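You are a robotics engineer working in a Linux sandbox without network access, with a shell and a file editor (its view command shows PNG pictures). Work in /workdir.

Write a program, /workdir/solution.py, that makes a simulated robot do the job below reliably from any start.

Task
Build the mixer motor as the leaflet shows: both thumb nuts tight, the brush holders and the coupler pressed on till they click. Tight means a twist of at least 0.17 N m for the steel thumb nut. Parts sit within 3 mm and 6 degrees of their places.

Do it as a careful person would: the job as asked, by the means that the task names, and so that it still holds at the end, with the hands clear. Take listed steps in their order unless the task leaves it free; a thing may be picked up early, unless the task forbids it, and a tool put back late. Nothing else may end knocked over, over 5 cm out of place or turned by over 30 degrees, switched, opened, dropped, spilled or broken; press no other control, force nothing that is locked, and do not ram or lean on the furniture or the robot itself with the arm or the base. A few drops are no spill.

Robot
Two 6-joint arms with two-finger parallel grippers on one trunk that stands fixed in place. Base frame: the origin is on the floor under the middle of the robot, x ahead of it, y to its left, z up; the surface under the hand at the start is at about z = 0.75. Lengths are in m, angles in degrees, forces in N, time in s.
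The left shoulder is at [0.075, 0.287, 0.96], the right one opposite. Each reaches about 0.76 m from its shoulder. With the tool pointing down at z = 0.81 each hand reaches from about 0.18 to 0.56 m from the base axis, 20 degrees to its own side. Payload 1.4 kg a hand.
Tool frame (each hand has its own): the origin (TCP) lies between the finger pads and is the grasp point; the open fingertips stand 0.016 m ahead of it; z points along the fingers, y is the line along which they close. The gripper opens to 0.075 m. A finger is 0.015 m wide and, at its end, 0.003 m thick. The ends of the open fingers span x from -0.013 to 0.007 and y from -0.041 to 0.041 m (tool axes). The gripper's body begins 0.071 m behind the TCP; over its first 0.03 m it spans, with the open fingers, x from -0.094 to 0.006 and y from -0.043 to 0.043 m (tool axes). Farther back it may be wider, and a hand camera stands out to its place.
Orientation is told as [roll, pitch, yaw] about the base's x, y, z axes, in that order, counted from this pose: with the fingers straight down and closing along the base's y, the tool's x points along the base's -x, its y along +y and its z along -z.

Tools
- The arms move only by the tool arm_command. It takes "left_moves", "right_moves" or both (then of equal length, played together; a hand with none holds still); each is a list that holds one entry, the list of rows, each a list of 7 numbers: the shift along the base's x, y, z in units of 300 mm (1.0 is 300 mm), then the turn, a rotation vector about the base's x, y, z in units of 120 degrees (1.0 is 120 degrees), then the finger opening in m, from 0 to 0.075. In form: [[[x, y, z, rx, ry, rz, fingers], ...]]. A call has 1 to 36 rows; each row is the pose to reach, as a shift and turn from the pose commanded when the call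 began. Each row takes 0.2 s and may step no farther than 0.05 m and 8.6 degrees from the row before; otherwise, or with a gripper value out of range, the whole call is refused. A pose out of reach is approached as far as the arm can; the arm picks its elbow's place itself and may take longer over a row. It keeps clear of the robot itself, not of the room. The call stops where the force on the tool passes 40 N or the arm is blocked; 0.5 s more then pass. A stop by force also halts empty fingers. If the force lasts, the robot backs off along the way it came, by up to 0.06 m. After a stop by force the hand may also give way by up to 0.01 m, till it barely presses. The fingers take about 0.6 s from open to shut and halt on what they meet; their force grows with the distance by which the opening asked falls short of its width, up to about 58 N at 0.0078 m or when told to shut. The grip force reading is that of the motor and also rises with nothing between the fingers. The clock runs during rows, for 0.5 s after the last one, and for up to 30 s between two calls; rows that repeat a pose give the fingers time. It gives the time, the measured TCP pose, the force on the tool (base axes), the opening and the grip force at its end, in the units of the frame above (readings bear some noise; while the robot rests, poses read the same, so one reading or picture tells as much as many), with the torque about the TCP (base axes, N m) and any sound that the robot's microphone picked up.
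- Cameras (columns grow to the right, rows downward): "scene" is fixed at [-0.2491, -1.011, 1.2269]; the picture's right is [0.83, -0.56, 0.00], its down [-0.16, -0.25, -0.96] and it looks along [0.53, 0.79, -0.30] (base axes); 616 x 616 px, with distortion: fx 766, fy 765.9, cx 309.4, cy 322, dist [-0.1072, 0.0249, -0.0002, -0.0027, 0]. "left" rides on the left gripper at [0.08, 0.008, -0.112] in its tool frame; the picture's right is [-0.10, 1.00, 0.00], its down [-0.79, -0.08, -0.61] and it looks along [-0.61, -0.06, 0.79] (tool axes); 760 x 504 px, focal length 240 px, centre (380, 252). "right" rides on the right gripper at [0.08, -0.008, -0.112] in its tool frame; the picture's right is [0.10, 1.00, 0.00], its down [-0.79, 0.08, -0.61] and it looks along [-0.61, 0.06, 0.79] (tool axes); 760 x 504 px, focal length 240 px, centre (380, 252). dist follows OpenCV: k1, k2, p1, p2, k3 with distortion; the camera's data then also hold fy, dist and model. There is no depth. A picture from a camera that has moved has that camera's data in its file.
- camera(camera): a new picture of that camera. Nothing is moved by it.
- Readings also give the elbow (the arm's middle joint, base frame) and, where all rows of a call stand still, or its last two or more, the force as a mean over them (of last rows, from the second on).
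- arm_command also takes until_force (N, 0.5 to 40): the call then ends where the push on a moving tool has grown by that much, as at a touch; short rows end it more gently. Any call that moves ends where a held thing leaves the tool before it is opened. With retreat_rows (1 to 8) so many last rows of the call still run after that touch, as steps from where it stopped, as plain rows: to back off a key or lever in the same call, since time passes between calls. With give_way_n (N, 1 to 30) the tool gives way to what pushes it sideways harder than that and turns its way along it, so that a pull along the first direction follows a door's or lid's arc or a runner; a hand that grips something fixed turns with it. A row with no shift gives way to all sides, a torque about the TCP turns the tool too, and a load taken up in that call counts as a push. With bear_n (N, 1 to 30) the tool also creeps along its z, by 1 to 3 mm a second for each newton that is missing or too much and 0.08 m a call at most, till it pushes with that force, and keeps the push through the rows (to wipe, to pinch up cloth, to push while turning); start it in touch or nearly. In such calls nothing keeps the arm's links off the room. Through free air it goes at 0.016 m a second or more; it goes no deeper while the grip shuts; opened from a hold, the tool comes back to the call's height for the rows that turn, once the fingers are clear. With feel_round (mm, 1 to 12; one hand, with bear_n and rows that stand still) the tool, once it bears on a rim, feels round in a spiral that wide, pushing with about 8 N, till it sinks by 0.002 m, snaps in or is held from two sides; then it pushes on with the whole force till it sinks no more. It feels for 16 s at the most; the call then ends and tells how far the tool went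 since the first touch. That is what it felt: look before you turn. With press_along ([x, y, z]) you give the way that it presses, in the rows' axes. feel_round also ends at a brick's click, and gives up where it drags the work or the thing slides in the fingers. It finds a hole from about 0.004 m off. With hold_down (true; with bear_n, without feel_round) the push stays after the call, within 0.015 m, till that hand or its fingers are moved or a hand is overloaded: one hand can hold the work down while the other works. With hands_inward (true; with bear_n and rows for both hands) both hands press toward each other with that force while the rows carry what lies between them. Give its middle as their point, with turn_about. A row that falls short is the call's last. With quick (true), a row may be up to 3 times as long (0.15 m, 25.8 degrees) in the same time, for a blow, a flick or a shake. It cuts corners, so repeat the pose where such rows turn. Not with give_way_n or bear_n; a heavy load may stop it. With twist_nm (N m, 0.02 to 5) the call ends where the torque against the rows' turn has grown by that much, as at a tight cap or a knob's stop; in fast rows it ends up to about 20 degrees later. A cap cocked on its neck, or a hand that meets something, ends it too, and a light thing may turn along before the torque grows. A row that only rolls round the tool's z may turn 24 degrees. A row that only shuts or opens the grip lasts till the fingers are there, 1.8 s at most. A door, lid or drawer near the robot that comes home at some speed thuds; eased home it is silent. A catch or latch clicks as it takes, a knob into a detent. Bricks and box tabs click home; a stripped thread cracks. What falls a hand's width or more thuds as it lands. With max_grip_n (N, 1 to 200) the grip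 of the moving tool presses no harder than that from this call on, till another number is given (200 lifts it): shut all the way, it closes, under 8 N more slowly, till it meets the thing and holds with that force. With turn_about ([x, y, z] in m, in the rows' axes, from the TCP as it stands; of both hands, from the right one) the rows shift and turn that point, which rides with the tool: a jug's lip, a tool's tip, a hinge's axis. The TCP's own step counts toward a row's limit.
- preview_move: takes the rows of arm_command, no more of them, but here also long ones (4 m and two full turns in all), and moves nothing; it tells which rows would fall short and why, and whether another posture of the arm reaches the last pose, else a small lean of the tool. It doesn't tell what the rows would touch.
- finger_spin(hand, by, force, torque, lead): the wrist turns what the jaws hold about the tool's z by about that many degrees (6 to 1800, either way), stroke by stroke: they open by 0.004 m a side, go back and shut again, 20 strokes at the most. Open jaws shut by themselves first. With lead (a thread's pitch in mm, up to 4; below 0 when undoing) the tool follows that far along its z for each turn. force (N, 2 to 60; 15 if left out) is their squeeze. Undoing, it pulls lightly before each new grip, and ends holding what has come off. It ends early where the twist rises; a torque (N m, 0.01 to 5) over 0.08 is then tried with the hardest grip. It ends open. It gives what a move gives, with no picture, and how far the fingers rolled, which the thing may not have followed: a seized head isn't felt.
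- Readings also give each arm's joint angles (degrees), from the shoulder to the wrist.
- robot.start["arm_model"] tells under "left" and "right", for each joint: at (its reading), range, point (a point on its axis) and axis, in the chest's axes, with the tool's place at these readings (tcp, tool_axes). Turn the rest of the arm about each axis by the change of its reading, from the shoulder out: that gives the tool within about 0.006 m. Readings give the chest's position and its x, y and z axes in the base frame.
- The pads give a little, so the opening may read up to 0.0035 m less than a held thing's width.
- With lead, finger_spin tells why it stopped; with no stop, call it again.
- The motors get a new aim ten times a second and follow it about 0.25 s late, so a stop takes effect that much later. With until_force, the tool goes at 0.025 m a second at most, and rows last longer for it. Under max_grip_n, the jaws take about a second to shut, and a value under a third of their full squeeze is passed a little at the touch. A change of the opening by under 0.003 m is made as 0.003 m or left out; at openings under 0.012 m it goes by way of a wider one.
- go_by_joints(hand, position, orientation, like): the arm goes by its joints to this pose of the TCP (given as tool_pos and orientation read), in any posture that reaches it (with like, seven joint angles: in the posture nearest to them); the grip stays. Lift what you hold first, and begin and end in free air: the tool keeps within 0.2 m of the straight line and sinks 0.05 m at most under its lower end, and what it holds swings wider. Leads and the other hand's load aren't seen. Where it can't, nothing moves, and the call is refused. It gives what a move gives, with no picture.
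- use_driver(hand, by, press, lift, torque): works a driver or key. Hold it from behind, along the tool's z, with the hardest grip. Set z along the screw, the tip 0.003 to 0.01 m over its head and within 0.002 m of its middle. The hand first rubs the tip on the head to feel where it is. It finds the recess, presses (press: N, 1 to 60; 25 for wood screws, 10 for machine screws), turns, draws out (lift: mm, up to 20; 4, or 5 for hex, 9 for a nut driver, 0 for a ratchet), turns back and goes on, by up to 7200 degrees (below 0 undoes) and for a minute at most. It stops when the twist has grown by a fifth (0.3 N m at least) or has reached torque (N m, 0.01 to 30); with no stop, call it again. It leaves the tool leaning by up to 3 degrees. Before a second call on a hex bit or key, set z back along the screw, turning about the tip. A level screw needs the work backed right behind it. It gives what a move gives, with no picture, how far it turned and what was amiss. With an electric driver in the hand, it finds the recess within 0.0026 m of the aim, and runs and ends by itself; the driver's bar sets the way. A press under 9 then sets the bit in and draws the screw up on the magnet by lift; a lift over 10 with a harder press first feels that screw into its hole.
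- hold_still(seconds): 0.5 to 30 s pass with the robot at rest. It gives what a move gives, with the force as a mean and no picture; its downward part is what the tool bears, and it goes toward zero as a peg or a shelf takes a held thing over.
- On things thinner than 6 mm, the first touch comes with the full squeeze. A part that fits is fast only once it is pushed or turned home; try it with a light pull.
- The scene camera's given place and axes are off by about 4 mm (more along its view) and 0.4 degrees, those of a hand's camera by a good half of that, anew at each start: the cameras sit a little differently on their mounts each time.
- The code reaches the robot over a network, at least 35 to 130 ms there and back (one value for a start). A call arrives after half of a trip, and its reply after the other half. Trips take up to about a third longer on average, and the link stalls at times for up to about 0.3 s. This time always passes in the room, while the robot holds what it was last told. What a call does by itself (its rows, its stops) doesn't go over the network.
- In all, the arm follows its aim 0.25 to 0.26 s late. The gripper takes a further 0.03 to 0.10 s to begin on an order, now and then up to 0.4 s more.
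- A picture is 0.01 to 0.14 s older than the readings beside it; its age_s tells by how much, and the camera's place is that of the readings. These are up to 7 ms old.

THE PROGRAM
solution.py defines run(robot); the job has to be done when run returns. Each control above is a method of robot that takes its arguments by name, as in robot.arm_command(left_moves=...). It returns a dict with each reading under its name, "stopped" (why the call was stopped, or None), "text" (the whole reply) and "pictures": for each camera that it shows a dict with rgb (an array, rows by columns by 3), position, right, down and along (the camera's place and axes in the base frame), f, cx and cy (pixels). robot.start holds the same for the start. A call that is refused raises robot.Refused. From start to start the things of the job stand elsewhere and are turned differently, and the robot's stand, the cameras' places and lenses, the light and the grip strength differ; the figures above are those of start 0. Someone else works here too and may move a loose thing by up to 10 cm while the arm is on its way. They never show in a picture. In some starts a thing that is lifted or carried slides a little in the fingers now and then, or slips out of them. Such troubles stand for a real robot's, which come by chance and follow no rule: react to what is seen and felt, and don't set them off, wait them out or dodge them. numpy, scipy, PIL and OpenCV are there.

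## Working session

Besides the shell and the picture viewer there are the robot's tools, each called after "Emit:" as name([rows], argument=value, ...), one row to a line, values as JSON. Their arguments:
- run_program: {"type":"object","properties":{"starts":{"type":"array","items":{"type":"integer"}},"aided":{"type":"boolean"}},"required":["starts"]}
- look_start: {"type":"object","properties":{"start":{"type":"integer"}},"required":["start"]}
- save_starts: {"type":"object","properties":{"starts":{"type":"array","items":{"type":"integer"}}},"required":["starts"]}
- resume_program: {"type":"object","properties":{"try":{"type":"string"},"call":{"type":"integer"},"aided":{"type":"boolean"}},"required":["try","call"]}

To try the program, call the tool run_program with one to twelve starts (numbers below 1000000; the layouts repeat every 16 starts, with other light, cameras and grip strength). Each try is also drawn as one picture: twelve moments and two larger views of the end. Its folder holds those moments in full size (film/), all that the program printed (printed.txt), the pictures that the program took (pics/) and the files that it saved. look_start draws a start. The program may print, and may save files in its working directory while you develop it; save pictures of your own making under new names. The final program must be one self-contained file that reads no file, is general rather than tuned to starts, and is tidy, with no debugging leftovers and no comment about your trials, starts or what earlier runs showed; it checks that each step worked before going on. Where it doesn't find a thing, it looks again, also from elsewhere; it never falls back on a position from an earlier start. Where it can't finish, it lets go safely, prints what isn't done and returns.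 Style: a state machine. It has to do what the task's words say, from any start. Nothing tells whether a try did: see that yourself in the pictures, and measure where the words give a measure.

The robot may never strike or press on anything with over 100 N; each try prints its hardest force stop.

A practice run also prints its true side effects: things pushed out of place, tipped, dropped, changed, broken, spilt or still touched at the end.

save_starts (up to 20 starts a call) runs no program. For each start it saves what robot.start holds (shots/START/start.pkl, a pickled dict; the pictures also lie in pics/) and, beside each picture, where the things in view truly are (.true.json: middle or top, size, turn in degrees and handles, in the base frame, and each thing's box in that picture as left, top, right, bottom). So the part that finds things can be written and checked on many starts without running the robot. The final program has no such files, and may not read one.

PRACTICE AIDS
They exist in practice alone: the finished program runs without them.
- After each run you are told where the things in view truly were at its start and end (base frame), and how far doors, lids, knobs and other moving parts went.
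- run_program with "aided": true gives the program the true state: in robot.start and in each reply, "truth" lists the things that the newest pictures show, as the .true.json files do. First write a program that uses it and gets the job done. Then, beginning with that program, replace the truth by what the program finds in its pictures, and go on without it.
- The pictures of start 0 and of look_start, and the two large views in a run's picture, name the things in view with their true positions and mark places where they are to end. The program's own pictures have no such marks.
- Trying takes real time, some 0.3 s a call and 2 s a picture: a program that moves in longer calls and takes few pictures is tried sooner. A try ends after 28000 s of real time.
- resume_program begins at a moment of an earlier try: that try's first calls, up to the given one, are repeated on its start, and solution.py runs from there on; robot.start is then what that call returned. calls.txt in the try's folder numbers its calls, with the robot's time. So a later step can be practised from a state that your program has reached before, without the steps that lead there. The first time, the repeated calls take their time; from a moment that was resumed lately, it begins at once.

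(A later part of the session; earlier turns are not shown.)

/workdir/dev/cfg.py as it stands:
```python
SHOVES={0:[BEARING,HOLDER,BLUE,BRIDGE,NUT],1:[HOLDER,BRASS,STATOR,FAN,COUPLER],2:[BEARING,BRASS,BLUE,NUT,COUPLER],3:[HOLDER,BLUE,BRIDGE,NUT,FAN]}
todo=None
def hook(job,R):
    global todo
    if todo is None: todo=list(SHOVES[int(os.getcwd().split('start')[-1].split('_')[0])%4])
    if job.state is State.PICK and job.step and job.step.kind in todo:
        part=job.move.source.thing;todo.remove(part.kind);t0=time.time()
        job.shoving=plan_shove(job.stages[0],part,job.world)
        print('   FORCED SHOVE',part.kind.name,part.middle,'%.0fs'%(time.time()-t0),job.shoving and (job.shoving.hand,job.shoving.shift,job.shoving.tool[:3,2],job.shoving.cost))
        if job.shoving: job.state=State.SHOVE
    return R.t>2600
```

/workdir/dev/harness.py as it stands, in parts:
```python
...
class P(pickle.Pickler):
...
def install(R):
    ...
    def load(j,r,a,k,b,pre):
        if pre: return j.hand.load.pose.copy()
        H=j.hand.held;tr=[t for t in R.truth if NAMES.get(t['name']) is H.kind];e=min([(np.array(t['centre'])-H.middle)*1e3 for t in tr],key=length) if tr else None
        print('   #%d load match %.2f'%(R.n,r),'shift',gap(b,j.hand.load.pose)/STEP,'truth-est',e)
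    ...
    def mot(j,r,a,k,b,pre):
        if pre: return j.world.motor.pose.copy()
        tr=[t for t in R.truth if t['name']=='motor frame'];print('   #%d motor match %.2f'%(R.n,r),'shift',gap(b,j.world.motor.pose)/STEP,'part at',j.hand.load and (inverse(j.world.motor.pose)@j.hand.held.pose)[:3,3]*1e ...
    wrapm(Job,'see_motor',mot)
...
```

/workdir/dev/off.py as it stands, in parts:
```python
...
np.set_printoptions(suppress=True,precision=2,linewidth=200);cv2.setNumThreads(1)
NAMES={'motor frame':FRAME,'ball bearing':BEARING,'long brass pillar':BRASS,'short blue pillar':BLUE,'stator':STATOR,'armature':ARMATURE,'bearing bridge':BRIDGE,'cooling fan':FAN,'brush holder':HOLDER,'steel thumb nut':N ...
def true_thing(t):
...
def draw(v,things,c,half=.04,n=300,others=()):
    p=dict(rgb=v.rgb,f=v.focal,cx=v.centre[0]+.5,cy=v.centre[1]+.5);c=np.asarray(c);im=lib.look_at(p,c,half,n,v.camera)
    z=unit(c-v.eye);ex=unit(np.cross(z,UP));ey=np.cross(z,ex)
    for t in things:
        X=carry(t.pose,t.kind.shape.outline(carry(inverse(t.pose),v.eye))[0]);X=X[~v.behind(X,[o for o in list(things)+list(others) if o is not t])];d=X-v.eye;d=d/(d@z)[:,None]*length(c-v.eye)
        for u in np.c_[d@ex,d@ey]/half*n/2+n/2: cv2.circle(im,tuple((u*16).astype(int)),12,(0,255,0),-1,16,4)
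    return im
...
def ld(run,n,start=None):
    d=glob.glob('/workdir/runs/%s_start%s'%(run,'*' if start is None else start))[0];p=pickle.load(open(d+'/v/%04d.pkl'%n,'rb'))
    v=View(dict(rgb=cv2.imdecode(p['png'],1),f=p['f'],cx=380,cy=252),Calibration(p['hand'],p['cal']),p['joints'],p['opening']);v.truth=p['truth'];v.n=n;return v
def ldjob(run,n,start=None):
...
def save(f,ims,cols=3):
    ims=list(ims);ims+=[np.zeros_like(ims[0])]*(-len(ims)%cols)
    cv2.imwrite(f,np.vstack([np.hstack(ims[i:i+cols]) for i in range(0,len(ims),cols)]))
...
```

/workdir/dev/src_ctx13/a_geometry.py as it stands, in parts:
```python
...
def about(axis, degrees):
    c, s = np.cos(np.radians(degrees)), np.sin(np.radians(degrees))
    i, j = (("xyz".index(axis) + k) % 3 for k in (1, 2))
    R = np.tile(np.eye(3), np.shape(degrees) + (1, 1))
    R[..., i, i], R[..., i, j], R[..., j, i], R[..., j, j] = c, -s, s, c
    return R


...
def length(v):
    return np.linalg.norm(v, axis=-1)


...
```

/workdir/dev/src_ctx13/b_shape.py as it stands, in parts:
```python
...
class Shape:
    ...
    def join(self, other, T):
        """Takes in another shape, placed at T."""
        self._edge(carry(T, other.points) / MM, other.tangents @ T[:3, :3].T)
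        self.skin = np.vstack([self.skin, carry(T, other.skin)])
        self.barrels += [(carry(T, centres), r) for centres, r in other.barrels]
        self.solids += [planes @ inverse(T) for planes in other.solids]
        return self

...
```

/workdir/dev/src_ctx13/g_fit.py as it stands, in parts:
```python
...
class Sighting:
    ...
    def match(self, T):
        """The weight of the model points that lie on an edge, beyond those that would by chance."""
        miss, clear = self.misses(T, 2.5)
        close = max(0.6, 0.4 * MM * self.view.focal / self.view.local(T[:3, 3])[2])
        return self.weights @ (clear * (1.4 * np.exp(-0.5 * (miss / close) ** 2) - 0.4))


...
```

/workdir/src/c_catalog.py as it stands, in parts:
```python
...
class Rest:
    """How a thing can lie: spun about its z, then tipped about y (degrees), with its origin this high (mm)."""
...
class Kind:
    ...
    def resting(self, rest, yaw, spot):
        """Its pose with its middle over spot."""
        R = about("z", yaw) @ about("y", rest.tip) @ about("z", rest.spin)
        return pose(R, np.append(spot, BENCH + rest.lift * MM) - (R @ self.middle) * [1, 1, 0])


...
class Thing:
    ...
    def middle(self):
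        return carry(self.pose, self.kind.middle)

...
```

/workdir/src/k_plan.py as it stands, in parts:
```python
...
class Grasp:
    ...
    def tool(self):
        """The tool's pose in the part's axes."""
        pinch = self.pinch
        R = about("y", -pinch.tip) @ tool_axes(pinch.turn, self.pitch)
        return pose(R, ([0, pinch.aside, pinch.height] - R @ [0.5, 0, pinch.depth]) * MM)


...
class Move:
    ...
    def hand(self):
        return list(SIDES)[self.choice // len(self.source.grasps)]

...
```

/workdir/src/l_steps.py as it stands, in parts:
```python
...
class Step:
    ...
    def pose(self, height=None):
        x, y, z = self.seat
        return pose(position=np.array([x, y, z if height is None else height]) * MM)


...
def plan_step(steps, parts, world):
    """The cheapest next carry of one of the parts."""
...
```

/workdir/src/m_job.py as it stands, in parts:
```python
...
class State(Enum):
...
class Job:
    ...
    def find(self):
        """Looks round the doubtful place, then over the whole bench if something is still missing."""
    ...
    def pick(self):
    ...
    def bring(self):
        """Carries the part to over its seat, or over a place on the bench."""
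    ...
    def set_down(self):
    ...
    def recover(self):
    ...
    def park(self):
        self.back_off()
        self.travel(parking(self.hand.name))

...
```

```bash
cd /workdir; awk '/^== #783 /{p=1} p' runs/043_start115/out.txt | grep -v "load match\|arrive miss" | sed 's/motor match/mm/; s/shift \[[^]]*\]//' | cut -c1-170 | head -150
```

```text
== #783 PLAN t=1385 real=1560 cpu=110 
== #783 PICK t=1385 real=1560 cpu=110 fan left pitch 12 pinch 0 cost 0.5 (array([0.39, 0.3 , 0.76]), (0,0)) -> (0, 0, 110)
   #785 SEEN fan match 0.49  truth-est [-1.03 -1.98  1.02]
   #789 fingers 45.0 -> 52.6 52.4
   #789 TAKEN miss [ 0.34 -0.4  -0.13  0.02  0.09 -0.1 ] truth-est [-1.68 -1.35  1.02]
== #790 BRING t=1392 real=1565 cpu=110 
== #791 INSERT t=1398 real=1569 cpu=110 
   #792 mm 0.45  part at [  0.13  -2.03 154.61]  fan (-0.4 1.4 z0 154.0) t1 y94
   #796 mm 0.46  part at [  0.49   0.32 149.4 ]  fan (-0.5 -0.9 z0 149.0) t2 y93
   #797 work (0.002,) at [ -0.21   0.41 131.36] miss [ 0.2   0.41  1.64 -0.04 -0.15 -0.06] F [-1.2  1.4 -0.5]
   #798 mm 0.41  part at [ -0.4    0.3  131.35]  fan (0.9 -0.5 z0 131.0) t2 y93
   #799 work (0.0, 0.005, 1) at [ -0.43  -0.5  110.52] miss [-0.6   0.04 -2.51  0.25  0.13 -0.05] F [0.8 0.5 2.5]
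   #800 mm 0.42  part at [ -0.78   0.21 109.8 ]  fan (0.9 -0.5 z0 110.0) t2 y93
== #800 RELEASE t=1408 real=1589 cpu=112 
   #801 fingers 64.0 -> 63.7 0.1
   #803 mm 0.45  part at None None
   #803 FITTED fan 1 match 0.44 [-0.12 -0.15 -0.16]  fan (0.0 0.0 z0 110.0) t0 y93
   TRUTH frame [0.384, -0.026] -61.0 t0: fan (0.0 0.0 z0 110.0) t0 y93
== #803 PLAN t=1410 real=1594 cpu=112 
== #803 PICK t=1410 real=1595 cpu=112 coupler left pitch -8 pinch 0 cost 1.4 (array([0.28, 0.2 , 0.76]), (0,0)) -> (0, 0, 129)
   #805 SEEN coupler match 0.44  truth-est [-0.11 -1.23  0.15]
   #809 fingers 21.0 -> 28.4 52.7
   #809 TAKEN miss [ 0.25  0.16  0.84 -0.04 -0.23  0.02] truth-est [ 1.02 -0.99  0.15]
== #810 BRING t=1421 real=1602 cpu=112 
== #811 INSERT t=1427 real=1608 cpu=112 
   #812 mm 0.52  part at [  4.86  -8.22 157.13]  coupler (-0.3 3.6 z0 158.0) t0 y-150
   #816 mm 0.47  part at [ -0.69   1.41 147.02]  coupler (2.1 -2.3 z0 150.0) t23 y-149
   #817 work (0.002,) at [ -1.02   1.53 140.23] miss [ 0.97  1.2  -7.16  1.21  0.36  0.11] F [-0.2 -0.4  0.8]
   #818 mm 0.32  part at [ -0.72   0.65 140.53]  coupler (2.1 -2.3 z0 144.0) t25 y-149
   #819 work () at [ -0.33   0.24 157.64] miss [-0.03  0.2   1.39  0.55 -0.15  0.27] F [ 2.1 -1.5  0.2]
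   #823 mm 0.40  part at [  1.18  -0.61 148.8 ]  coupler (0.9 -0.5 z0 152.0) t24 y-148
   #824 work (0.002,) at [ -0.89   1.29 140.79] miss [ 0.82  1.33 -7.74  0.77  0.04  0.05] F [0.  0.8 2.8]
   #825 mm 0.32  part at [ -0.64   1.1  140.9 ]  coupler (2.1 -2.3 z0 144.0) t24 y-148
   #826 work () at [  0.06   0.64 155.2 ] miss [ 0.38  0.24  3.81  0.03 -0.55 -0.01] F [ 2.7 -1.3 -0.5]
   #829 mm 0.37  part at [ -0.25   0.7  148.93]  coupler (1.3 -1.8 z0 152.0) t24 y-149
   #830 work (0.0025,) at [ -1.93   0.94 141.27] miss [ 0.28  2.24 -8.2   1.12  0.02  0.17] F [-0.5  0.9  3.4]
   #831 mm 0.33  part at [ -2.61   1.63 141.17]  coupler (3.0 -2.8 z0 145.0) t25 y-149
   #832 work () at [  0.4    0.35 152.45] miss [ 0.36 -0.05  6.54 -0.38 -0.34  0.14] F [ 0.3 -0.2 -0.7]
   #834 mm 0.42  part at [  0.21  -0.81 148.16]  coupler (0.9 -0.5 z0 151.0) t23 y-149
   #835 work (0.003,) at [ -1.19   0.75 140.48] miss [ 0.53  2.55 -7.42  1.16  0.09  0.21] F [0.4 1.  2.7]
   #836 mm 0.33  part at [ -1.39   0.79 140.79]  coupler (2.6 -1.5 z0 144.0) t25 y-149
   #837 work () at [  1.     0.73 153.43] miss [ 0.86 -0.58  5.59  0.16 -0.64  0.4 ] F [-0.1  0.4 -0.6]
   #842 mm 0.41  part at [  0.94  -0.8  144.82]  coupler (0.9 -0.5 z0 148.0) t23 y-149
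   #843 work (0.002,) at [ -1.17  -0.12 140.69] miss [-0.08  2.7  -7.65  0.83  0.46  0.32] F [0.1 0.7 1.6]
   #844 mm 0.37  part at [ -1.25   0.95 141.  ]  coupler (2.1 -2.3 z0 144.0) t24 y-149
   #845 work () at [  0.04   1.41 155.3 ] miss [ 1.04  0.63  3.72  0.04 -0.52  0.27] F [-0.8 -0.3 -0.8]
   #850 mm 0.41  part at [  0.2   -0.68 145.31]  coupler (1.7 -1.0 z0 148.0) t23 y-149
   #851 work (0.0035,) at [ -0.57  -1.81 140.19] miss [-1.05  1.81 -7.16  0.87  0.65  0.03] F [-0.8  1.2  0.4]
   #852 mm 0.39  part at [ -0.29  -1.15 140.61]  coupler (2.2 -0.1 z0 143.0) t24 y-149
   #853 work () at [  1.04   1.81 156.1 ] miss [ 1.86 -0.14  2.93  0.25 -0.62 -0.06] F [-0.3 -0.9 -0.5]
   #857 mm 0.42  part at [  1.12  -1.15 146.67]  coupler (0.9 -0.5 z0 150.0) t23 y-149
   #858 work (0.0025,) at [ -0.69  -1.22 140.41] miss [-1.06  1.97 -7.38  0.8   0.38  0.14] F [-1.1  0.6  1.9]
   #859 mm 0.35  part at [ -1.17  -0.04 140.8 ]  coupler (2.6 -1.5 z0 144.0) t24 y-149
   #860 work () at [  0.21  -0.73 155.46] miss [-0.63 -0.42  3.52 -0.32 -0.24  0.13] F [ 3.5 -1.6 -0.3]
   #862 mm 0.40  part at [  0.41  -1.41 148.1 ]  coupler (1.4 0.4 z0 151.0) t23 y-149
   #863 work (0.004,) at [ -0.12   0.31 140.86] miss [ 0.23  2.47 -7.81  0.91  0.07  0.23] F [0.  1.4 3.3]
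   #864 mm 0.39  part at [ -0.16   0.54 141.05]  coupler (1.7 -1.0 z0 144.0) t24 y-149
Setback in INSERT: the coupler does not go in
== #864 RECOVER t=1502 real=1754 cpu=119 
   #865 work () at [  0.25   1.19 156.79] miss [ 0.5   0.18  6.25 -0.46 -0.73  0.02] F [ 1.2  0.2 -0.8]
   #866 work () at [  0.34   1.14 156.69] miss [ 0.49  0.07  6.35 -0.46 -0.73  0.02] F [-0.1 -0.7 -0.5]
== #866 FIND t=1504 real=1757 cpu=119 
== #866 PLAN t=1504 real=1757 cpu=119 
== #866 BRING t=1504 real=1757 cpu=119 
== #868 INSERT t=1515 real=1768 cpu=119 
   #869 mm 0.46  part at [ -0.99   0.65 157.55]  coupler (0.5 0.9 z0 160.0) t24 y-13
   #871 mm 0.46  part at [ -0.03   0.73 147.12]  coupler (-0.4 1.4 z0 149.0) t24 y-13
   #872 work (0.002,) at [ -0.67  -1.56 139.96] miss [-1.42 -0.14 -6.92 -0.07  0.75  0.01] F [-1.1  0.3  1.7]
   #873 mm 0.46  part at [ -1.6    0.2  140.71]  coupler (1.0 1.7 z0 143.0) t25 y-13
   #874 work () at [  0.11  -0.24 155.79] miss [-0.05  0.15  3.25 -0.97  0.26  0.05] F [-0.7  1.4 -0.3]
   #879 mm 0.46  part at [  0.56  -0.34 146.2 ]  coupler (-0.8 2.7 z0 149.0) t24 y-13
   #880 work (0.002,) at [ -0.62  -1.33 141.5 ] miss [-1.31  0.36 -8.46  0.35  0.78 -0.11] F [-0.8  0.6  2.2]
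   #881 mm 0.46  part at [ -0.66  -1.55 141.86]  coupler (0.6 3.1 z0 144.0) t24 y-13
   #882 work () at [ -0.02  -0.95 156.68] miss [-0.75 -0.21  2.35 -0.61  0.22 -0.06] F [-1.   0.5  0. ]
   #885 mm 0.48  part at [ -0.09  -1.84 148.93]  coupler (-0.3 3.6 z0 151.0) t24 y-13
   #886 work (0.0025,) at [ -0.26  -1.8  141.67] miss [-2.03 -0.3  -8.62  0.39  0.98 -0.06] F [-0.9  0.1  1.9]
   #887 mm 0.48  part at [ -0.72  -1.32 141.62]  coupler (0.6 3.1 z0 144.0) t25 y-13
   #888 work () at [  0.31   0.18 156.  ] miss [ 0.27 -0.04  3.01 -0.39 -0.12  0.09] F [ 0.6  0.2 -0.7]
   #890 mm 0.48  part at [  0.18   0.06 148.79]  coupler (0.1 2.2 z0 151.0) t24 y-13
   #891 work (0.003,) at [ -0.66  -0.15 141.65] miss [-1.27  0.81 -8.61  0.29  0.88  0.02] F [ 0.4 -1.8  2.7]
   #892 mm 0.48  part at [ -0.3   -1.43 141.78]  coupler (0.6 3.1 z0 144.0) t24 y-13
   #893 work () at [  0.4  -0.5 155.8] miss [-0.27 -0.42  3.21 -0.42 -0.09 -0.11] F [-1.  -0.8 -0.6]
   #895 mm 0.48  part at [  0.18  -0.21 147.79]  coupler (0.1 2.2 z0 150.0) t24 y-13
   #896 work (0.002,) at [ -0.54   0.23 140.73] miss [-1.34  0.63 -7.71  0.45  0.76  0.1 ] F [-0.1 -0.9  3. ]
   #897 mm 0.45  part at [ -0.28  -0.27 141.25]  coupler (0.1 2.2 z0 144.0) t24 y-13
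   #898 work () at [  0.14  -1.   156.78] miss [-0.76 -0.48  2.24 -0.31  0.12 -0.21] F [-1.5  2.8 -1. ]
   #901 mm 0.48  part at [ -0.72   2.05 147.79]  coupler (0.0 0.0 z0 150.0) t23 y-13
   #902 work (0.0035,) at [ -1.65  -0.17 140.84] miss [-2.25  1.23 -7.82  0.83  0.78  0.26] F [ 0.2 -0.8  2.4]
   #903 mm 0.46  part at [ -1.81  -0.27 141.17]  coupler (1.5 2.6 z0 144.0) t24 y-13
   #904 work () at [  0.73  -0.17 156.01] miss [ 0.18 -0.56  2.99 -0.42 -0.09  0.16] F [ 0.8 -1.1 -1. ]
   #906 mm 0.44  part at [ -0.31  -0.47 148.76]  coupler (0.1 2.2 z0 151.0) t24 y-13
   #907 work (0.0025,) at [ -0.05  -0.33 141.17] miss [-1.83  0.38 -8.12  0.44  1.09  0.12] F [-0.6 -0.3  4.1]
   #908 mm 0.46  part at [  0.15  -1.02 141.58]  coupler (-0.8 2.7 z0 144.0) t25 y-13
   #909 work () at [  0.85  -0.43 155.89] miss [ 0.11 -0.87  3.12 -0.23  0.17  0.04] F [-0.4 -0.1 -0.4]
   #912 mm 0.48  part at [  0.43   0.21 148.23]  coupler (-0.4 1.4 z0 151.0) t24 y-13
   #913 work (0.004,) at [  0.07   0.66 140.53] miss [-1.21  0.52 -7.5   0.24  0.71 -0.03] F [-1.3 -1.6  3.3]
   #914 mm 0.45  part at [  0.23   0.78 140.65]  coupler (-0.4 1.4 z0 143.0) t24 y-13
Setback in INSERT: the coupler does not go in
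== #914 RECOVER t=1580 real=1897 cpu=122 
   #915 work () at [  1.5    1.32 154.9 ] miss [ 0.76 -0.65  7.73 -0.6  -0.77 -0.01] F [ 0.7 -0.9  0. ]
   #916 work () at [  1.47   1.31 154.93] miss [ 0.76 -0.65  7.7  -0.53 -0.73  0.04] F [0.  0.8 0.2]
== #916 FIND t=1583 real=1900 cpu=122 
== #916 PLAN t=1583 real=1900 cpu=122 
== #916 BRING t=1583 real=1901 cpu=124 
== #917 SET_DOWN t=1588 real=1906 cpu=124 
   #924 fingers 48.0 -> 47.5 0.1
   #926 SEEN coupler match 0.63  truth-est [-0.6  -0.01 -1.19]
== #926 PLAN t=1595 real=1913 cpu=124 
== #926 PICK t=1595 real=1913 cpu=124 coupler right pitch -4 pinch 0 cost 0.8 (array([0.28, 0.07, 0.76]), (0,0)) -> (0, 0, 129)
   #930 SEEN coupler match 0.61  truth-est [ 1.06 -0.23 -0.11]
   #934 fingers 21.0 -> 28.4 52.2
   #934 TAKEN miss [-0.33 -0.4   0.52 -0.09 -0.01  0.27] truth-est [ 0.13 -0.57 -0.11]
== #935 BRING t=1615 real=1925 cpu=124 
== #936 INSERT t=1620 real=1929 cpu=124 
   #937 mm 0.49  part at [  1.64   0.68 154.64]  coupler (-1.4 -0.4 z0 155.0) t0 y-40
   #941 UNSETTLED look 3
   #941 mm 0.47  part at [ -0.64  -0.32 146.57]  coupler (0.0 0.0 z0 147.0) t1 y-41
   #942 work (0.002,) at [ -0.47  -0.28 134.45] miss [-0.53  0.32 -1.45 -0.13 -0.18  0.19] F [ 0.  -0.1  0.6]
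   #943 mm 0.51  part at [  0.23  -0.52 134.91]  coupler (0.0 0.0 z0 135.0) t1 y-41
   #944 work (0.002, 0.002, 2) at [  0.75  -0.79 130.  ] miss [-0.24 -0.84 -6.98 -0.62  0.17  0.1 ] F [0.5 0.2 2.2]
   #945 push 9 at [  0.06  -0.88 129.15] miss [-0.68 -0.46 -0.15 -0.05  0.16  0.2 ] F [1.9 0.4 9.1]
   #946 push 15 at [ -0.96  -0.91 128.24] miss [-1.2   0.34  0.75  0.17  0.17  0.2 ] F [ 0.  -0.3 14.4]
   #947 arm_command {} None ['heard: snap']
   #947 push 21 at [ -0.88  -0.39 126.67] miss [-0.82  0.43  2.32  0.45 -0.12  0.28] F [-1.3 -0.3 20. ]
   #948 work () at [  1.12  -0.14 129.09] miss [ 0.45 -0.83 -5.4  -0.67  0.03  0.29] F [-0.2 -0.4  1.5]
   #949 mm 0.49  part at [  0.24   0.07 128.78]  coupler (-0.9 0.5 z0 129.0) t0 y-42
== #949 RELEASE t=1638 real=1966 cpu=125 
   #950 fingers 40.0 -> 39.6 0.0
   #952 mm 0.48  part at None None
   #952 FITTED coupler 1 match 0.45 [-0.18 -0.37 -0.34]  coupler (0.0 0.0 z0 129.0) t0 y-42
   TRUTH frame [0.384, -0.026] -61.0 t0: coupler (0.0 0.0 z0 129.0) t0 y-42
== #952 PLAN t=1641 real=1969 cpu=125 
== #952 FINISH t=1641 real=1969 cpu=125 
   #953 work () at 192.71278648321004 miss [-0.29  0.42  1.3   0.09  0.05  0.  ] F [ 1.   0.1 -1.3]
   #954 work () at 192.61220745258152 miss [-0.29  0.32  1.4   0.09  0.05  0.  ] F [ 1.1 -0.1 -0.7]
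The motor is built.
```

```bash
cd /workdir/dev; awk '/^== #811 /{p=1} /^== #864 /{p=0} p' ../runs/043_start115/out.txt | grep "load match" | head -6 | cut -c1-170; cat > t32.py <<'E'
from off import *
ims=[]
j=ldjob('043',811,115);h=j.hand
j2=ldjob('043',864,115)
for n,jj in ((812,j),(816,j2),(818,j2),(823,j2),(869,j2),(937,ldjob('043',936,115))):
    v=ld('043',n,115);tr=[t for t in v.truth if t['name']=='black coupler']
    H=Thing(COUPLER,v.tool@jj.hand.load.pose)
    for things in ([],[H]):
        im=draw(v,things,H.middle,.028,320);im=np.clip(255*(im/255.)**.6,0,255).astype(np.uint8);cv2.putText(im,'%d t%d'%(n,tr[0]['tilt']),(4,16),0,.55,(255,0,0),2);ims.append(im[...,::-1])
save('/workdir/dev/a.png',ims,4)
E
python3 t32.py
```

```text
   #812 load match 0.40 shift [ -7.58   0.1    0.89  -0.01 -23.8   -0.  ] truth-est [-0.36 -2.7   1.7 ]
   #816 load match 0.62 shift [-0.07  0.06 -0.03  0.01 -0.03  0.  ] truth-est [-0.83 -2.55  2.39]
   #818 load match 0.60 shift [ 0.04  0.02 -0.1   0.01  0.06  0.  ] truth-est [-0.83 -2.49  3.08]
   #823 load match 0.62 shift [ 0.01 -0.06  0.1  -0.   -0.02 -0.  ] truth-est [ 0.13 -2.06  3.1 ]
   #825 load match 0.62 shift [-0.01  0.08 -0.08  0.    0.07  0.  ] truth-est [-0.16 -1.51  3.06]
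   #829 load match 0.65 shift [-0.03 -0.01  0.1   0.01 -0.01  0.  ] truth-est [-0.32 -1.03  2.83]
```

View /workdir/dev/a.png

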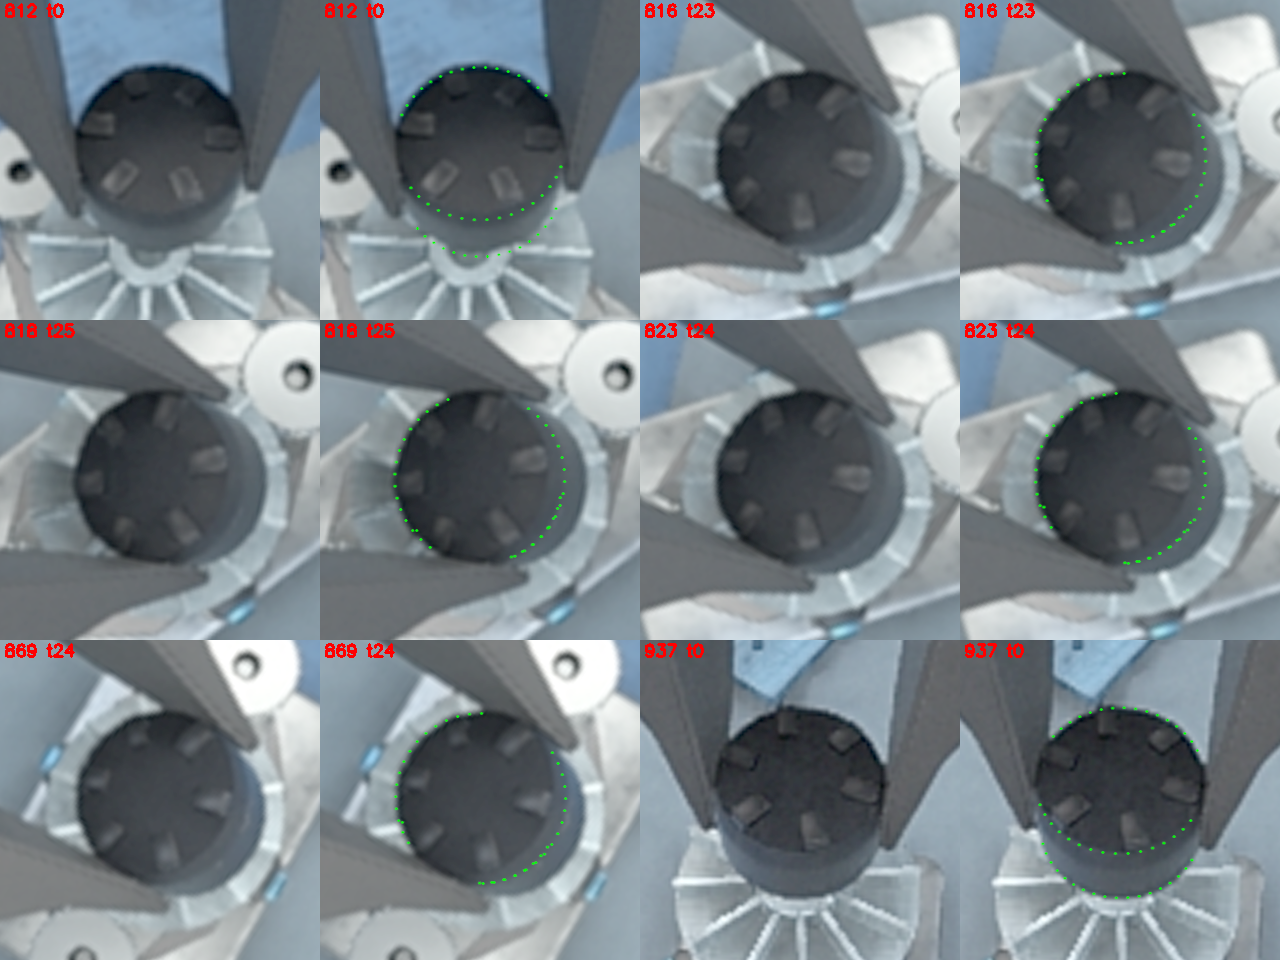

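```bash
cd /workdir/dev; cat > t34.py <<'E'
from off import *
import re
for d in sorted(glob.glob('/workdir/runs/0[2-4]*_start*')):
    if not os.path.exists(d+'/out.txt') or d.split('/')[-1]<'026': continue
    part=''
    for l in open(d+'/out.txt'):
        if ' PICK ' in l and l.startswith('=='): part=' '.join(l.split()[6:]).split(' pinch')[0]
        if l.startswith('=='): st=l.split()[2]
        m=re.match(r'\s+#(\d+) load match (\S+) shift \[([^\]]+)\] truth-est (.*)',l)
        if not m: continue
        s=np.array([float(x) for x in m[3].split()]);e=np.array([float(x) for x in m[4].strip('[] \n').split()]) if '[' in m[4] else np.zeros(3)
        if abs(s[4])>5 or length(s[:3])>3.5 :
            tr=[t for t in pickle.load(open(d+'/v/%04d.pkl'%int(m[1]),'rb'))['truth'] or [] if t['name'] in NAMES and part.startswith(NAMES[t['name']].name)]
            tr=max(tr,key=lambda t:t['centre'][2]) if tr else None
            print(d.split('/')[-1],m[1],st,part,'match',m[2],'shift',s[[0,2,4]],'err',e,'true tilt',tr and tr['tilt'])
E
python3 t34.py
```

```text
026_start32 84 SET_DOWN brass pillar right pitch 0 turn 0 cost 0.0 -> (array([ 0.37, -0.22, 0.77]), (0, 0)) match 0.66 shift [-1.81  4.36 -0.21] err [-0.91  1.87  3.57] true tilt 0
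026_start33 414 FIT brass pillar right pitch 24 turn 0 cost 2.1 -> (-40, 0, 14) match 0.77 shift [-0.76  3.52  3.86] err [-3.21 -2.05  2.25] true tilt 1
026_start33 986 FIT coupler left pitch -12 turn 0 cost 1.4 -> (0, 0, 129) match 0.74 shift [ -3.98   0.78 -12.11] err [0.87 0.2  0.3 ] true tilt 0
026_start34 622 FIT coupler left pitch 0 turn 0 cost 0.6 -> (0, 0, 129) match 0.76 shift [ 1.7  -4.49 -4.51] err [ 1.34  3.09 -4.63] true tilt 0
026_start38 165 FIT bearing left pitch 40 turn 0 cost 6.0 -> (0, 0, 19) match 0.80 shift [ 6.44  7.78 19.41] err [-2.46 -0.98  9.93] true tilt 1
026_start38 387 FIT armature right pitch 16 turn 0 cost 0.8 -> (0, 0, 18) match 0.54 shift [3.86 2.19 4.27] err [-1.53  0.83  1.84] true tilt 0
026_start38 738 FIT fan left pitch 24 turn 0 cost 1.5 -> (0, 0, 110) match 0.56 shift [-1.54  4.26  4.2 ] err [-0.9   4.26  2.65] true tilt 1
026_start38 761 FIT coupler left pitch -12 turn 0 cost 1.2 -> (0, 0, 129) match 0.74 shift [ -4.91   0.45 -16.16] err [-0.53 -0.91  2.36] true tilt 0
026_start39 103 SET_DOWN brush holder right pitch -44 turn 0 cost 12.4 -> (array([ 0.3 , -0.43, 0.76]), (0, 0)) match 0.62 shift [ 3.07 -6.07  0.05] err [ 1.36 -0.83  0.75] true tilt 8
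026_start39 561 FIT thumb nut right pitch 0 turn 0 cost 5.4 -> (40, 0, 99.6) match 0.70 shift [-1.41  7.36 -0.49] err [ 1.43 -0.5   2.38] true tilt 1
028_start40 233 INSERT bearing right pitch 8 match 0.44 shift [-5.89  5.74 -4.11] err [-0.86 -3.7   4.88] true tilt 1
028_start41 342 INSERT blue pillar left pitch 0 match 0.70 shift [-3.11  7.4  -0.25] err [-3.45  0.9   3.86] true tilt 1
028_start43 804 INSERT coupler left pitch 12 match 0.75 shift [-1.17 -0.26 -8.39] err [ 0.53  0.16 -2.47] true tilt 1
028_start45 295 INSERT brass pillar left pitch 0 match 0.48 shift [-5.69  4.52  0.02] err [0.86 3.28 4.88] true tilt 0
028_start45 756 INSERT coupler left pitch 0 match 0.64 shift [ 1.8  -3.24 -4.26] err [ 1.29  0.3  -2.98] true tilt 0
029_start48 151 INSERT bearing right pitch -12 match 0.53 shift [ -1.34   6.43 -11.85] err [ 0.68 -1.48  3.32] true tilt 3
029_start48 190 SET_DOWN brush holder right pitch -44 match 0.55 shift [ 1.66 -2.24  7.56] err [ 0.87  0.78 -2.77] true tilt 5
029_start50 490 INSERT blue pillar right pitch 16 match 0.66 shift [-4.44  8.22  7.85] err [-2.95 -7.23  7.02] true tilt 0
029_start53 839 INSERT thumb nut left pitch 4 match 0.63 shift [-2.83  5.56 -4.97] err [-1.4   1.05  3.23] true tilt 3
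032_start77 372 INSERT brass pillar left pitch 0 match 0.35 shift [ 1.67  1.78 -5.12] err [ -0.54  -2.9  -10.36] true tilt 0
032_start77 400 INSERT brass pillar left pitch 0 match 0.26 shift [-1.38  7.73  2.78] err [-0.64 -0.61 -1.49] true tilt 0
043_start115 812 INSERT coupler left pitch -8 match 0.40 shift [ -7.58   0.89 -23.8 ] err [-0.36 -2.7   1.7 ] true tilt 0
```

```bash
cd /workdir; grep -n -i "slid" dev/*.py | cut -c1-160 | head; awk '/^== #3[5-9][0-9] /{p=1} /^== #4[1-9][0-9] /{p=0} p' runs/032_start77/out.txt | grep -v "arrive" | cut -c1-200 | head -50
```

```text
dev/solution_040.py:1149:        self.gripped = None         # that pose when it was gripped or last slid
dev/solution_040.py:1860:    """Sliding the frame over the bench by one of its sockets."""
dev/solution_040.py:1989:SLIDES = steps_grid([0], [-0.7, 0, 0.7], either_way(7.5, 0.75) + 3, [0], either_way(24, 3), [0])
dev/solution_040.py:2110:        """Corrects how the part sits in the fingers, also after it has slid."""
dev/solution_040.py:2116:        slid = best_of(view.tool @ nudged(np.eye(4), SLIDES) @ hand.gripped, seen) if seen else last
dev/solution_040.py:2117:        for start, expected, handicap in ((last, gripped, 0), (slid, gripped, 0.05), (slid, slid, 0.3)):
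dev/solution_040.py:2225:        """Slides the frame over the bench by one of its sockets."""
dev/t8.py:13:        if tr and (m<.25 or length(e(h.load.pose))>3 or not np.allclose(g,h.gripped)): print(a,n,h.load.kind.name,j.move.grasp.pitch,'%.2f'%m,e(b),
== #352 PLAN t=481 real=523 cpu=52 
== #352 PICK t=481 real=525 cpu=54 brass pillar left pitch 0 pinch 0 cost 1.1 (array([0.5 , 0.05, 0.77]), (0, 0)) -> (-40, 0, 14)
   #359 UNSETTLED look 6
   #359 SEEN brass pillar match 0.72 shift [ 0.19 -0.14 -0.06 -0.02 -0.01  0.03] truth-est [-0.17  0.26  0.06]
   #364 fingers 5.0 -> 12.7 38.5
   #364 TAKEN miss [-0.22 -0.25  3.05 -0.1  -0.03  0.14] truth-est [-0.17 -0.74  0.06]
== #365 BRING t=499 real=541 cpu=54 
== #366 INSERT t=502 real=544 cpu=54 
   #372 UNSETTLED look 6
   #372 load match 0.35 shift [ 1.67  0.41  1.78  0.07 -5.12  0.01] truth-est [ -0.54  -2.9  -10.36]
   #372 motor match 0.52 shift [ 0.1  -0.12 -0.54  0.16 -0.2  -0.23] part at [-36.95   1.7  119.88]  pillar (-39.8 -0.4 z0 14.0) t0 y-106; pillar (38.1 -0.6 z0 109.0) t0 y-111
   #380 UNSETTLED look 6
   #380 load match 0.34 shift [-0.   -0.01  0.   -0.    0.04 -0.  ] truth-est [ -0.67  -2.08 -10.38]
   #380 motor match 0.58 shift [ 0.19  0.36 -0.19 -0.04  0.08 -0.05] part at [-40.41   0.13 115.95]  pillar (-39.8 -0.4 z0 14.0) t0 y-106; pillar (42.1 0.4 z0 105.0) t5 y-111
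   #381 work (0.002,) at [-39.3    0.27  99.71] miss [ 0.   -0.67  0.31 -0.12  0.15  0.03] F [ 0.  -0.5 -0.2]
   #387 UNSETTLED look 6
   #387 load match 0.38 shift [ 0.04 -0.01  0.    0.02 -0.04  0.  ] truth-est [ -1.12  -2.14 -10.13]
   #387 motor match 0.56 shift [ 0.26  0.4  -0.   -0.04  0.01  0.17] part at [-39.81   0.42  99.69]  pillar (-39.8 -0.4 z0 14.0) t0 y-106; pillar (41.2 -0.0 z0 89.0) t5 y-112
   #388 work (0.0, 0.005, 1) at [-38.56  -0.35  24.13] miss [ -0.66  -0.79 -12.07  -0.54   0.46   0.11] F [-0.2 -0.1  6.1]
   #389 load match 0.27 shift [-0.14  0.02 -0.24 -0.04  1.05 -0.01] truth-est [-1.29 -1.24 -9.8 ]
   #389 motor match 0.46 shift [-0.13 -0.96  0.07  0.2   0.03 -0.05] part at [-37.75  -0.01  24.4 ]  pillar (-39.8 -0.4 z0 14.0) t0 y-106; pillar (39.8 0.4 z0 14.0) t2 y-112
   #390 work (0.002, 0.005, 5) at [-36.73  -0.09  23.8 ] miss [ -0.87  -2.37 -15.71  -0.68   1.18   0.01] F [-1.  -0.3  7.4]
   #396 UNSETTLED look 6
   #396 load match 0.28 shift [-0.34  0.02 -0.33  0.02  0.87  0.  ] truth-est [-1.59 -1.69 -9.5 ]
   #396 motor match 0.44 shift [ 0.3   0.84 -0.42 -0.11  0.13  0.18] part at [-38.01  -0.18  24.42]  pillar (-39.8 -0.4 z0 14.0) t0 y-106; pillar (39.8 0.4 z0 14.0) t2 y-112
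   #397 work (0.003, 0.005, 7) at [-37.49  -0.47  24.25] miss [ -0.9   -1.52 -18.17  -0.74   1.13   0.06] F [-1.8  0.3  7. ]
   #400 UNSETTLED look 3
   #400 load match 0.26 shift [-1.38  0.12  7.73 -0.1   2.78 -0.  ] truth-est [-0.64 -0.61 -1.49]
   #400 motor match 0.44 shift [ 0.16 -0.07  0.2  -0.01 -0.05  0.07] part at [-38.36  -0.53  16.25]  pillar (-39.8 -0.4 z0 14.0) t0 y-106; pillar (39.3 1.2 z0 14.0) t0 y-112
== #400 RELEASE t=530 real=597 cpu=55 
   #401 fingers 24.0 -> 23.9 0.0
   #408 UNSETTLED look 6
   #408 motor match 0.51 shift [-0.19  0.45  0.79  0.13 -0.19 -0.27] part at None None
   #408 FITTED brass pillar 1 match 0.30 [ 0.11 -0.04 -0.69]  pillar (-39.8 -0.4 z0 14.0) t0 y-106; pillar (39.8 0.4 z0 14.0) t0 y-112
   TRUTH frame [0.371, 0.063] -119.0 t0: pillar (-39.8 -0.4 z0 14.0) t0 y-106; pillar (39.8 0.4 z0 14.0) t0 y-112
== #408 PLAN t=536 real=605 cpu=55 
== #408 PICK t=536 real=605 cpu=55 stator left pitch -20 pinch 0 cost 2.0 (array([0.21, 0.17, 0.77]), (0, 0)) -> (0, 0, 45.7)
   #411 SEEN stator match 0.63 shift [-0.71  0.77 -0.09  0.05 -0.11 -0.08] truth-est [ 1.26 -1.37 -0.43]
   #416 fingers 47.0 -> 55.9 46.4
   #416 TAKEN miss [ 0.35  0.01 -0.06  0.28 -0.35 -0.01] truth-est [ 0.38 -0.53 -0.43]
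```

```bash
cd /workdir; grep -h "does not go in" runs/03[0-9]_*/out.txt runs/04[0-2]_*/out.txt | sort | uniq -c; cat > dev/cfg_flip.py <<'E'
def hook(job,R):
    if job.state is not State.PLAN: return False
    W=job.world;log=[]
    for k,step in ((COUPLER,STAGES[-1][0]),(NUT,STAGES[7][0]),(NUT,STAGES[7][1])):
        t=next(t for t in W.things if t.kind is k and not hasattr(t,'done'))
        t.rest=k.rests[2];t.pose=k.resting(t.rest,0,t.middle[:2])
        for _ in range(4):
            job.move=plan_step([step],[t],W)
            if not job.move or job.step: break
            try:
                job.state=State.PICK;job.pick();job.state=State.BRING;job.bring();job.state=State.SET_DOWN;job.set_down()
            except Setback as e:
                print('Setback',e);job.recover();job.hand.load=None;break
            t=W.things[-1];n0=R.n;W.things.remove(t);job.doubt=t.middle;before=list(W.things);job.state=State.FIND;job.find()
            f=[u for u in W.things if u not in before]
            print('FLIPTEST',k.name,'truly',Rest(180-t.rest.tip),'axis',-t.pose[:3,2],'found',[(u.kind.name,u.rest,u.pose[:3,2],length(u.middle-t.middle)) for u in f])
            log.append((n0,R.n,KINDS.index(k),t.pose@pose(about('y',180),2*k.middle),180-t.rest.tip));pickle.dump(log,open('flips.pkl','wb'))
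            W.things=before+[t]
        t.done=True
    job.park();return True
E
cp dev/cfg_flip.py dev/cfg.py
```

```text
      3 Setback in INSERT: the brush holder does not go in
```

Emit:
run_program(starts=[116,117,118,119,120,121], aided=true)

```text
start 116: the program ran to its end; ended at 296 s after 175 calls; force stops 0; side effects: mx nut0 is still touched; picture: runs/044_start116/film.png
truly, at the start (base frame, m): motor frame middle [0.505, -0.095, 0.804], turned 88.0 degrees; ball bearing middle [0.422, 0.105, 0.755], turned 98.0 degrees; ball bearing middle [0.508, 0.088, 0.755], turned 171.0 degrees; long brass pillar middle [0.519, -0.25, 0.777], turned 62.0 degrees; short blue pillar middle [0.578, -0.342, 0.76], turned -109.0 degrees; long brass pillar middle [0.611, -0.177, 0.769], turned 140.0 degrees; short blue pillar middle [0.601, -0.267, 0.76], turned -141.0 degrees; stator middle [0.358, -0.116, 0.766], turned 29.0 degrees; armature middle [0.375, -0.289, 0.811], turned -117.0 degrees; bearing bridge middle [0.535, 0.281, 0.756], turned -14.0 degrees; cooling fan middle [0.56, 0.153, 0.759], turned 178.0 degrees; brush holder middle [0.6, -0.112, 0.758], turned -74.0 degrees; steel thumb nut middle [0.474, 0.025, 0.757], turned 165.0 degrees; brush holder middle [0.404, 0.019, 0.758], turned -154.0 degrees; steel thumb nut middle [0.415, -0.322, 0.757], turned 123.0 degrees; black coupler middle [0.587, 0.017, 0.759], turned -178.0 degrees
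truly, at the end (base frame, m): motor frame middle [0.505, -0.095, 0.804], turned 88.0 degrees; long brass pillar middle [0.519, -0.25, 0.777], turned 62.0 degrees; short blue pillar middle [0.578, -0.342, 0.76], turned -109.0 degrees; long brass pillar middle [0.611, -0.177, 0.769], turned 140.0 degrees; short blue pillar middle [0.601, -0.267, 0.76], turned -141.0 degrees; stator middle [0.358, -0.116, 0.766], turned 29.0 degrees; armature middle [0.375, -0.289, 0.811], turned -117.0 degrees; bearing bridge middle [0.535, 0.281, 0.756], turned -14.0 degrees; cooling fan middle [0.56, 0.153, 0.759], turned 178.0 degrees; brush holder middle [0.6, -0.112, 0.758], turned -74.0 degrees; steel thumb nut middle [0.241, -0.452, 0.983], turned 94.0 degrees; brush holder middle [0.404, 0.019, 0.758], turned -154.0 degrees; steel thumb nut middle [0.363, -0.02, 0.779], turned -19.0 degrees; black coupler middle [0.363, -0.021, 0.759], turned 108.0 degrees; peg board middle [0.501, -0.3, 0.761], turned -89.0 degrees
end State.SET_DOWN left 15 t 296.2 calls 175 real 263 MB 383

start 117: the program ran to its end; ended at 580 s after 345 calls; force stops 0; side effects: none; picture: runs/044_start117/film.png
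truly, at the start (base frame, m): motor frame middle [0.56, 0.125, 0.804], turned -179.0 degrees; ball bearing middle [0.56, 0.343, 0.755], turned 117.0 degrees; ball bearing middle [0.638, 0.009, 0.755], turned 16.0 degrees; long brass pillar middle [0.373, 0.0, 0.769], turned -147.0 degrees; short blue pillar middle [0.419, 0.029, 0.76], turned 110.0 degrees; long brass pillar middle [0.475, -0.273, 0.769], turned 160.0 degrees; short blue pillar middle [0.429, -0.277, 0.76], turned -160.0 degrees; stator middle [0.41, 0.267, 0.766], turned -104.0 degrees; armature middle [0.466, -0.112, 0.811], turned 115.0 degrees; bearing bridge middle [0.56, 0.256, 0.756], turned 88.0 degrees; cooling fan middle [0.551, 0.483, 0.759], turned 172.0 degrees; brush holder middle [0.641, 0.267, 0.758], turned 149.0 degrees; steel thumb nut middle [0.529, -0.039, 0.757], turned -139.0 degrees; brush holder middle [0.415, -0.191, 0.758], turned 86.0 degrees; steel thumb nut middle [0.656, -0.228, 0.757], turned -168.0 degrees; black coupler middle [0.513, 0.019, 0.759], turned -62.0 degrees
truly, at the end (base frame, m): 
end State.SET_DOWN left 15 t 579.7 calls 345 real 498 MB 385

start 118: the program ran to its end; ended at 220 s after 135 calls; force stops 0; side effects: none; picture: runs/044_start118/film.png
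truly, at the start (base frame, m): motor frame middle [0.601, 0.037, 0.804], turned 94.0 degrees; ball bearing middle [0.479, 0.414, 0.755], turned -59.0 degrees; ball bearing middle [0.524, 0.334, 0.755], turned -112.0 degrees; long brass pillar middle [0.478, 0.061, 0.769], turned -84.0 degrees; short blue pillar middle [0.476, -0.156, 0.76], turned -16.0 degrees; long brass pillar middle [0.509, -0.004, 0.769], turned -167.0 degrees; short blue pillar middle [0.644, -0.257, 0.76], turned 177.0 degrees; stator middle [0.558, 0.227, 0.766], turned -50.0 degrees; armature middle [0.429, -0.242, 0.811], turned -76.0 degrees; bearing bridge middle [0.388, 0.07, 0.756], turned 100.0 degrees; cooling fan middle [0.624, 0.329, 0.759], turned -83.0 degrees; brush holder middle [0.499, -0.226, 0.758], turned 150.0 degrees; steel thumb nut middle [0.521, -0.142, 0.757], turned 77.0 degrees; brush holder middle [0.374, -0.248, 0.758], turned -155.0 degrees; steel thumb nut middle [0.475, 0.114, 0.757], turned 156.0 degrees; black coupler middle [0.452, 0.186, 0.759], turned -156.0 degrees
truly, at the end (base frame, m): 
end State.FIND left 15 t 220.0 calls 135 real 200 MB 390

start 119: the program ran to its end; ended at 444 s after 233 calls; force stops 0; side effects: none; picture: runs/044_start119/film.png
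truly, at the start (base frame, m): motor frame middle [0.367, -0.063, 0.804], turned 41.0 degrees; ball bearing middle [0.404, 0.313, 0.755], turned -7.0 degrees; ball bearing middle [0.45, 0.12, 0.755], turned 18.0 degrees; long brass pillar middle [0.308, 0.069, 0.769], turned -54.0 degrees; short blue pillar middle [0.29, -0.353, 0.76], turned 157.0 degrees; long brass pillar middle [0.454, -0.316, 0.769], turned 35.0 degrees; short blue pillar middle [0.34, -0.274, 0.76], turned 137.0 degrees; stator middle [0.338, 0.144, 0.766], turned -163.0 degrees; armature middle [0.309, -0.203, 0.811], turned 16.0 degrees; bearing bridge middle [0.208, -0.029, 0.756], turned 43.0 degrees; cooling fan middle [0.196, 0.13, 0.759], turned -66.0 degrees; brush holder middle [0.45, -0.246, 0.758], turned -165.0 degrees; steel thumb nut middle [0.452, -0.194, 0.757], turned 95.0 degrees; brush holder middle [0.314, -0.473, 0.758], turned -68.0 degrees; steel thumb nut middle [0.253, -0.227, 0.757], turned 34.0 degrees; black coupler middle [0.431, 0.177, 0.759], turned 72.0 degrees
truly, at the end (base frame, m): 
end State.BRING left 15 t 443.5 calls 233 real 436 MB 401

start 120: the program ran to its end; ended at 452 s after 272 calls; force stops 0; side effects: none; picture: runs/044_start120/film.png
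truly, at the start (base frame, m): motor frame middle [0.457, 0.093, 0.804], turned -1.0 degrees; ball bearing middle [0.275, 0.144, 0.755], turned -81.0 degrees; ball bearing middle [0.277, 0.278, 0.755], turned 145.0 degrees; long brass pillar middle [0.363, -0.06, 0.769], turned -92.0 degrees; short blue pillar middle [0.355, 0.11, 0.76], turned 33.0 degrees; long brass pillar middle [0.319, -0.1, 0.769], turned 34.0 degrees; short blue pillar middle [0.454, -0.043, 0.76], turned -79.0 degrees; stator middle [0.498, 0.392, 0.766], turned -62.0 degrees; armature middle [0.381, -0.111, 0.811], turned 146.0 degrees; bearing bridge middle [0.384, 0.237, 0.756], turned -113.0 degrees; cooling fan middle [0.486, 0.278, 0.759], turned -78.0 degrees; brush holder middle [0.317, 0.038, 0.758], turned -142.0 degrees; steel thumb nut middle [0.512, -0.343, 0.757], turned 37.0 degrees; brush holder middle [0.551, -0.188, 0.758], turned -178.0 degrees; steel thumb nut middle [0.398, 0.01, 0.757], turned 118.0 degrees; black coupler middle [0.343, 0.394, 0.759], turned 19.0 degrees
truly, at the end (base frame, m): 
end State.FIND left 15 t 451.9 calls 272 real 418 MB 403

start 121: the program ran to its end; ended at 535 s after 335 calls; force stops 0; side effects: none; picture: runs/044_start121/film.png
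truly, at the start (base frame, m): motor frame middle [0.525, -0.003, 0.804], turned 180.0 degrees; ball bearing middle [0.41, -0.077, 0.755], turned 44.0 degrees; ball bearing middle [0.38, 0.135, 0.755], turned -65.0 degrees; long brass pillar middle [0.615, -0.352, 0.769], turned 138.0 degrees; short blue pillar middle [0.407, -0.023, 0.76], turned -90.0 degrees; long brass pillar middle [0.479, -0.365, 0.769], turned 57.0 degrees; short blue pillar middle [0.34, -0.064, 0.76], turned -29.0 degrees; stator middle [0.354, 0.395, 0.766], turned 14.0 degrees; armature middle [0.348, -0.205, 0.811], turned -38.0 degrees; bearing bridge middle [0.54, 0.269, 0.756], turned -104.0 degrees; cooling fan middle [0.373, 0.274, 0.759], turned -12.0 degrees; brush holder middle [0.512, 0.086, 0.758], turned -17.0 degrees; steel thumb nut middle [0.475, -0.292, 0.757], turned -76.0 degrees; brush holder middle [0.584, 0.132, 0.758], turned -46.0 degrees; steel thumb nut middle [0.604, -0.237, 0.757], turned -1.0 degrees; black coupler middle [0.594, 0.37, 0.759], turned 50.0 degrees
truly, at the end (base frame, m): 
end State.FIND left 15 t 535.3 calls 335 real 475 MB 387
```

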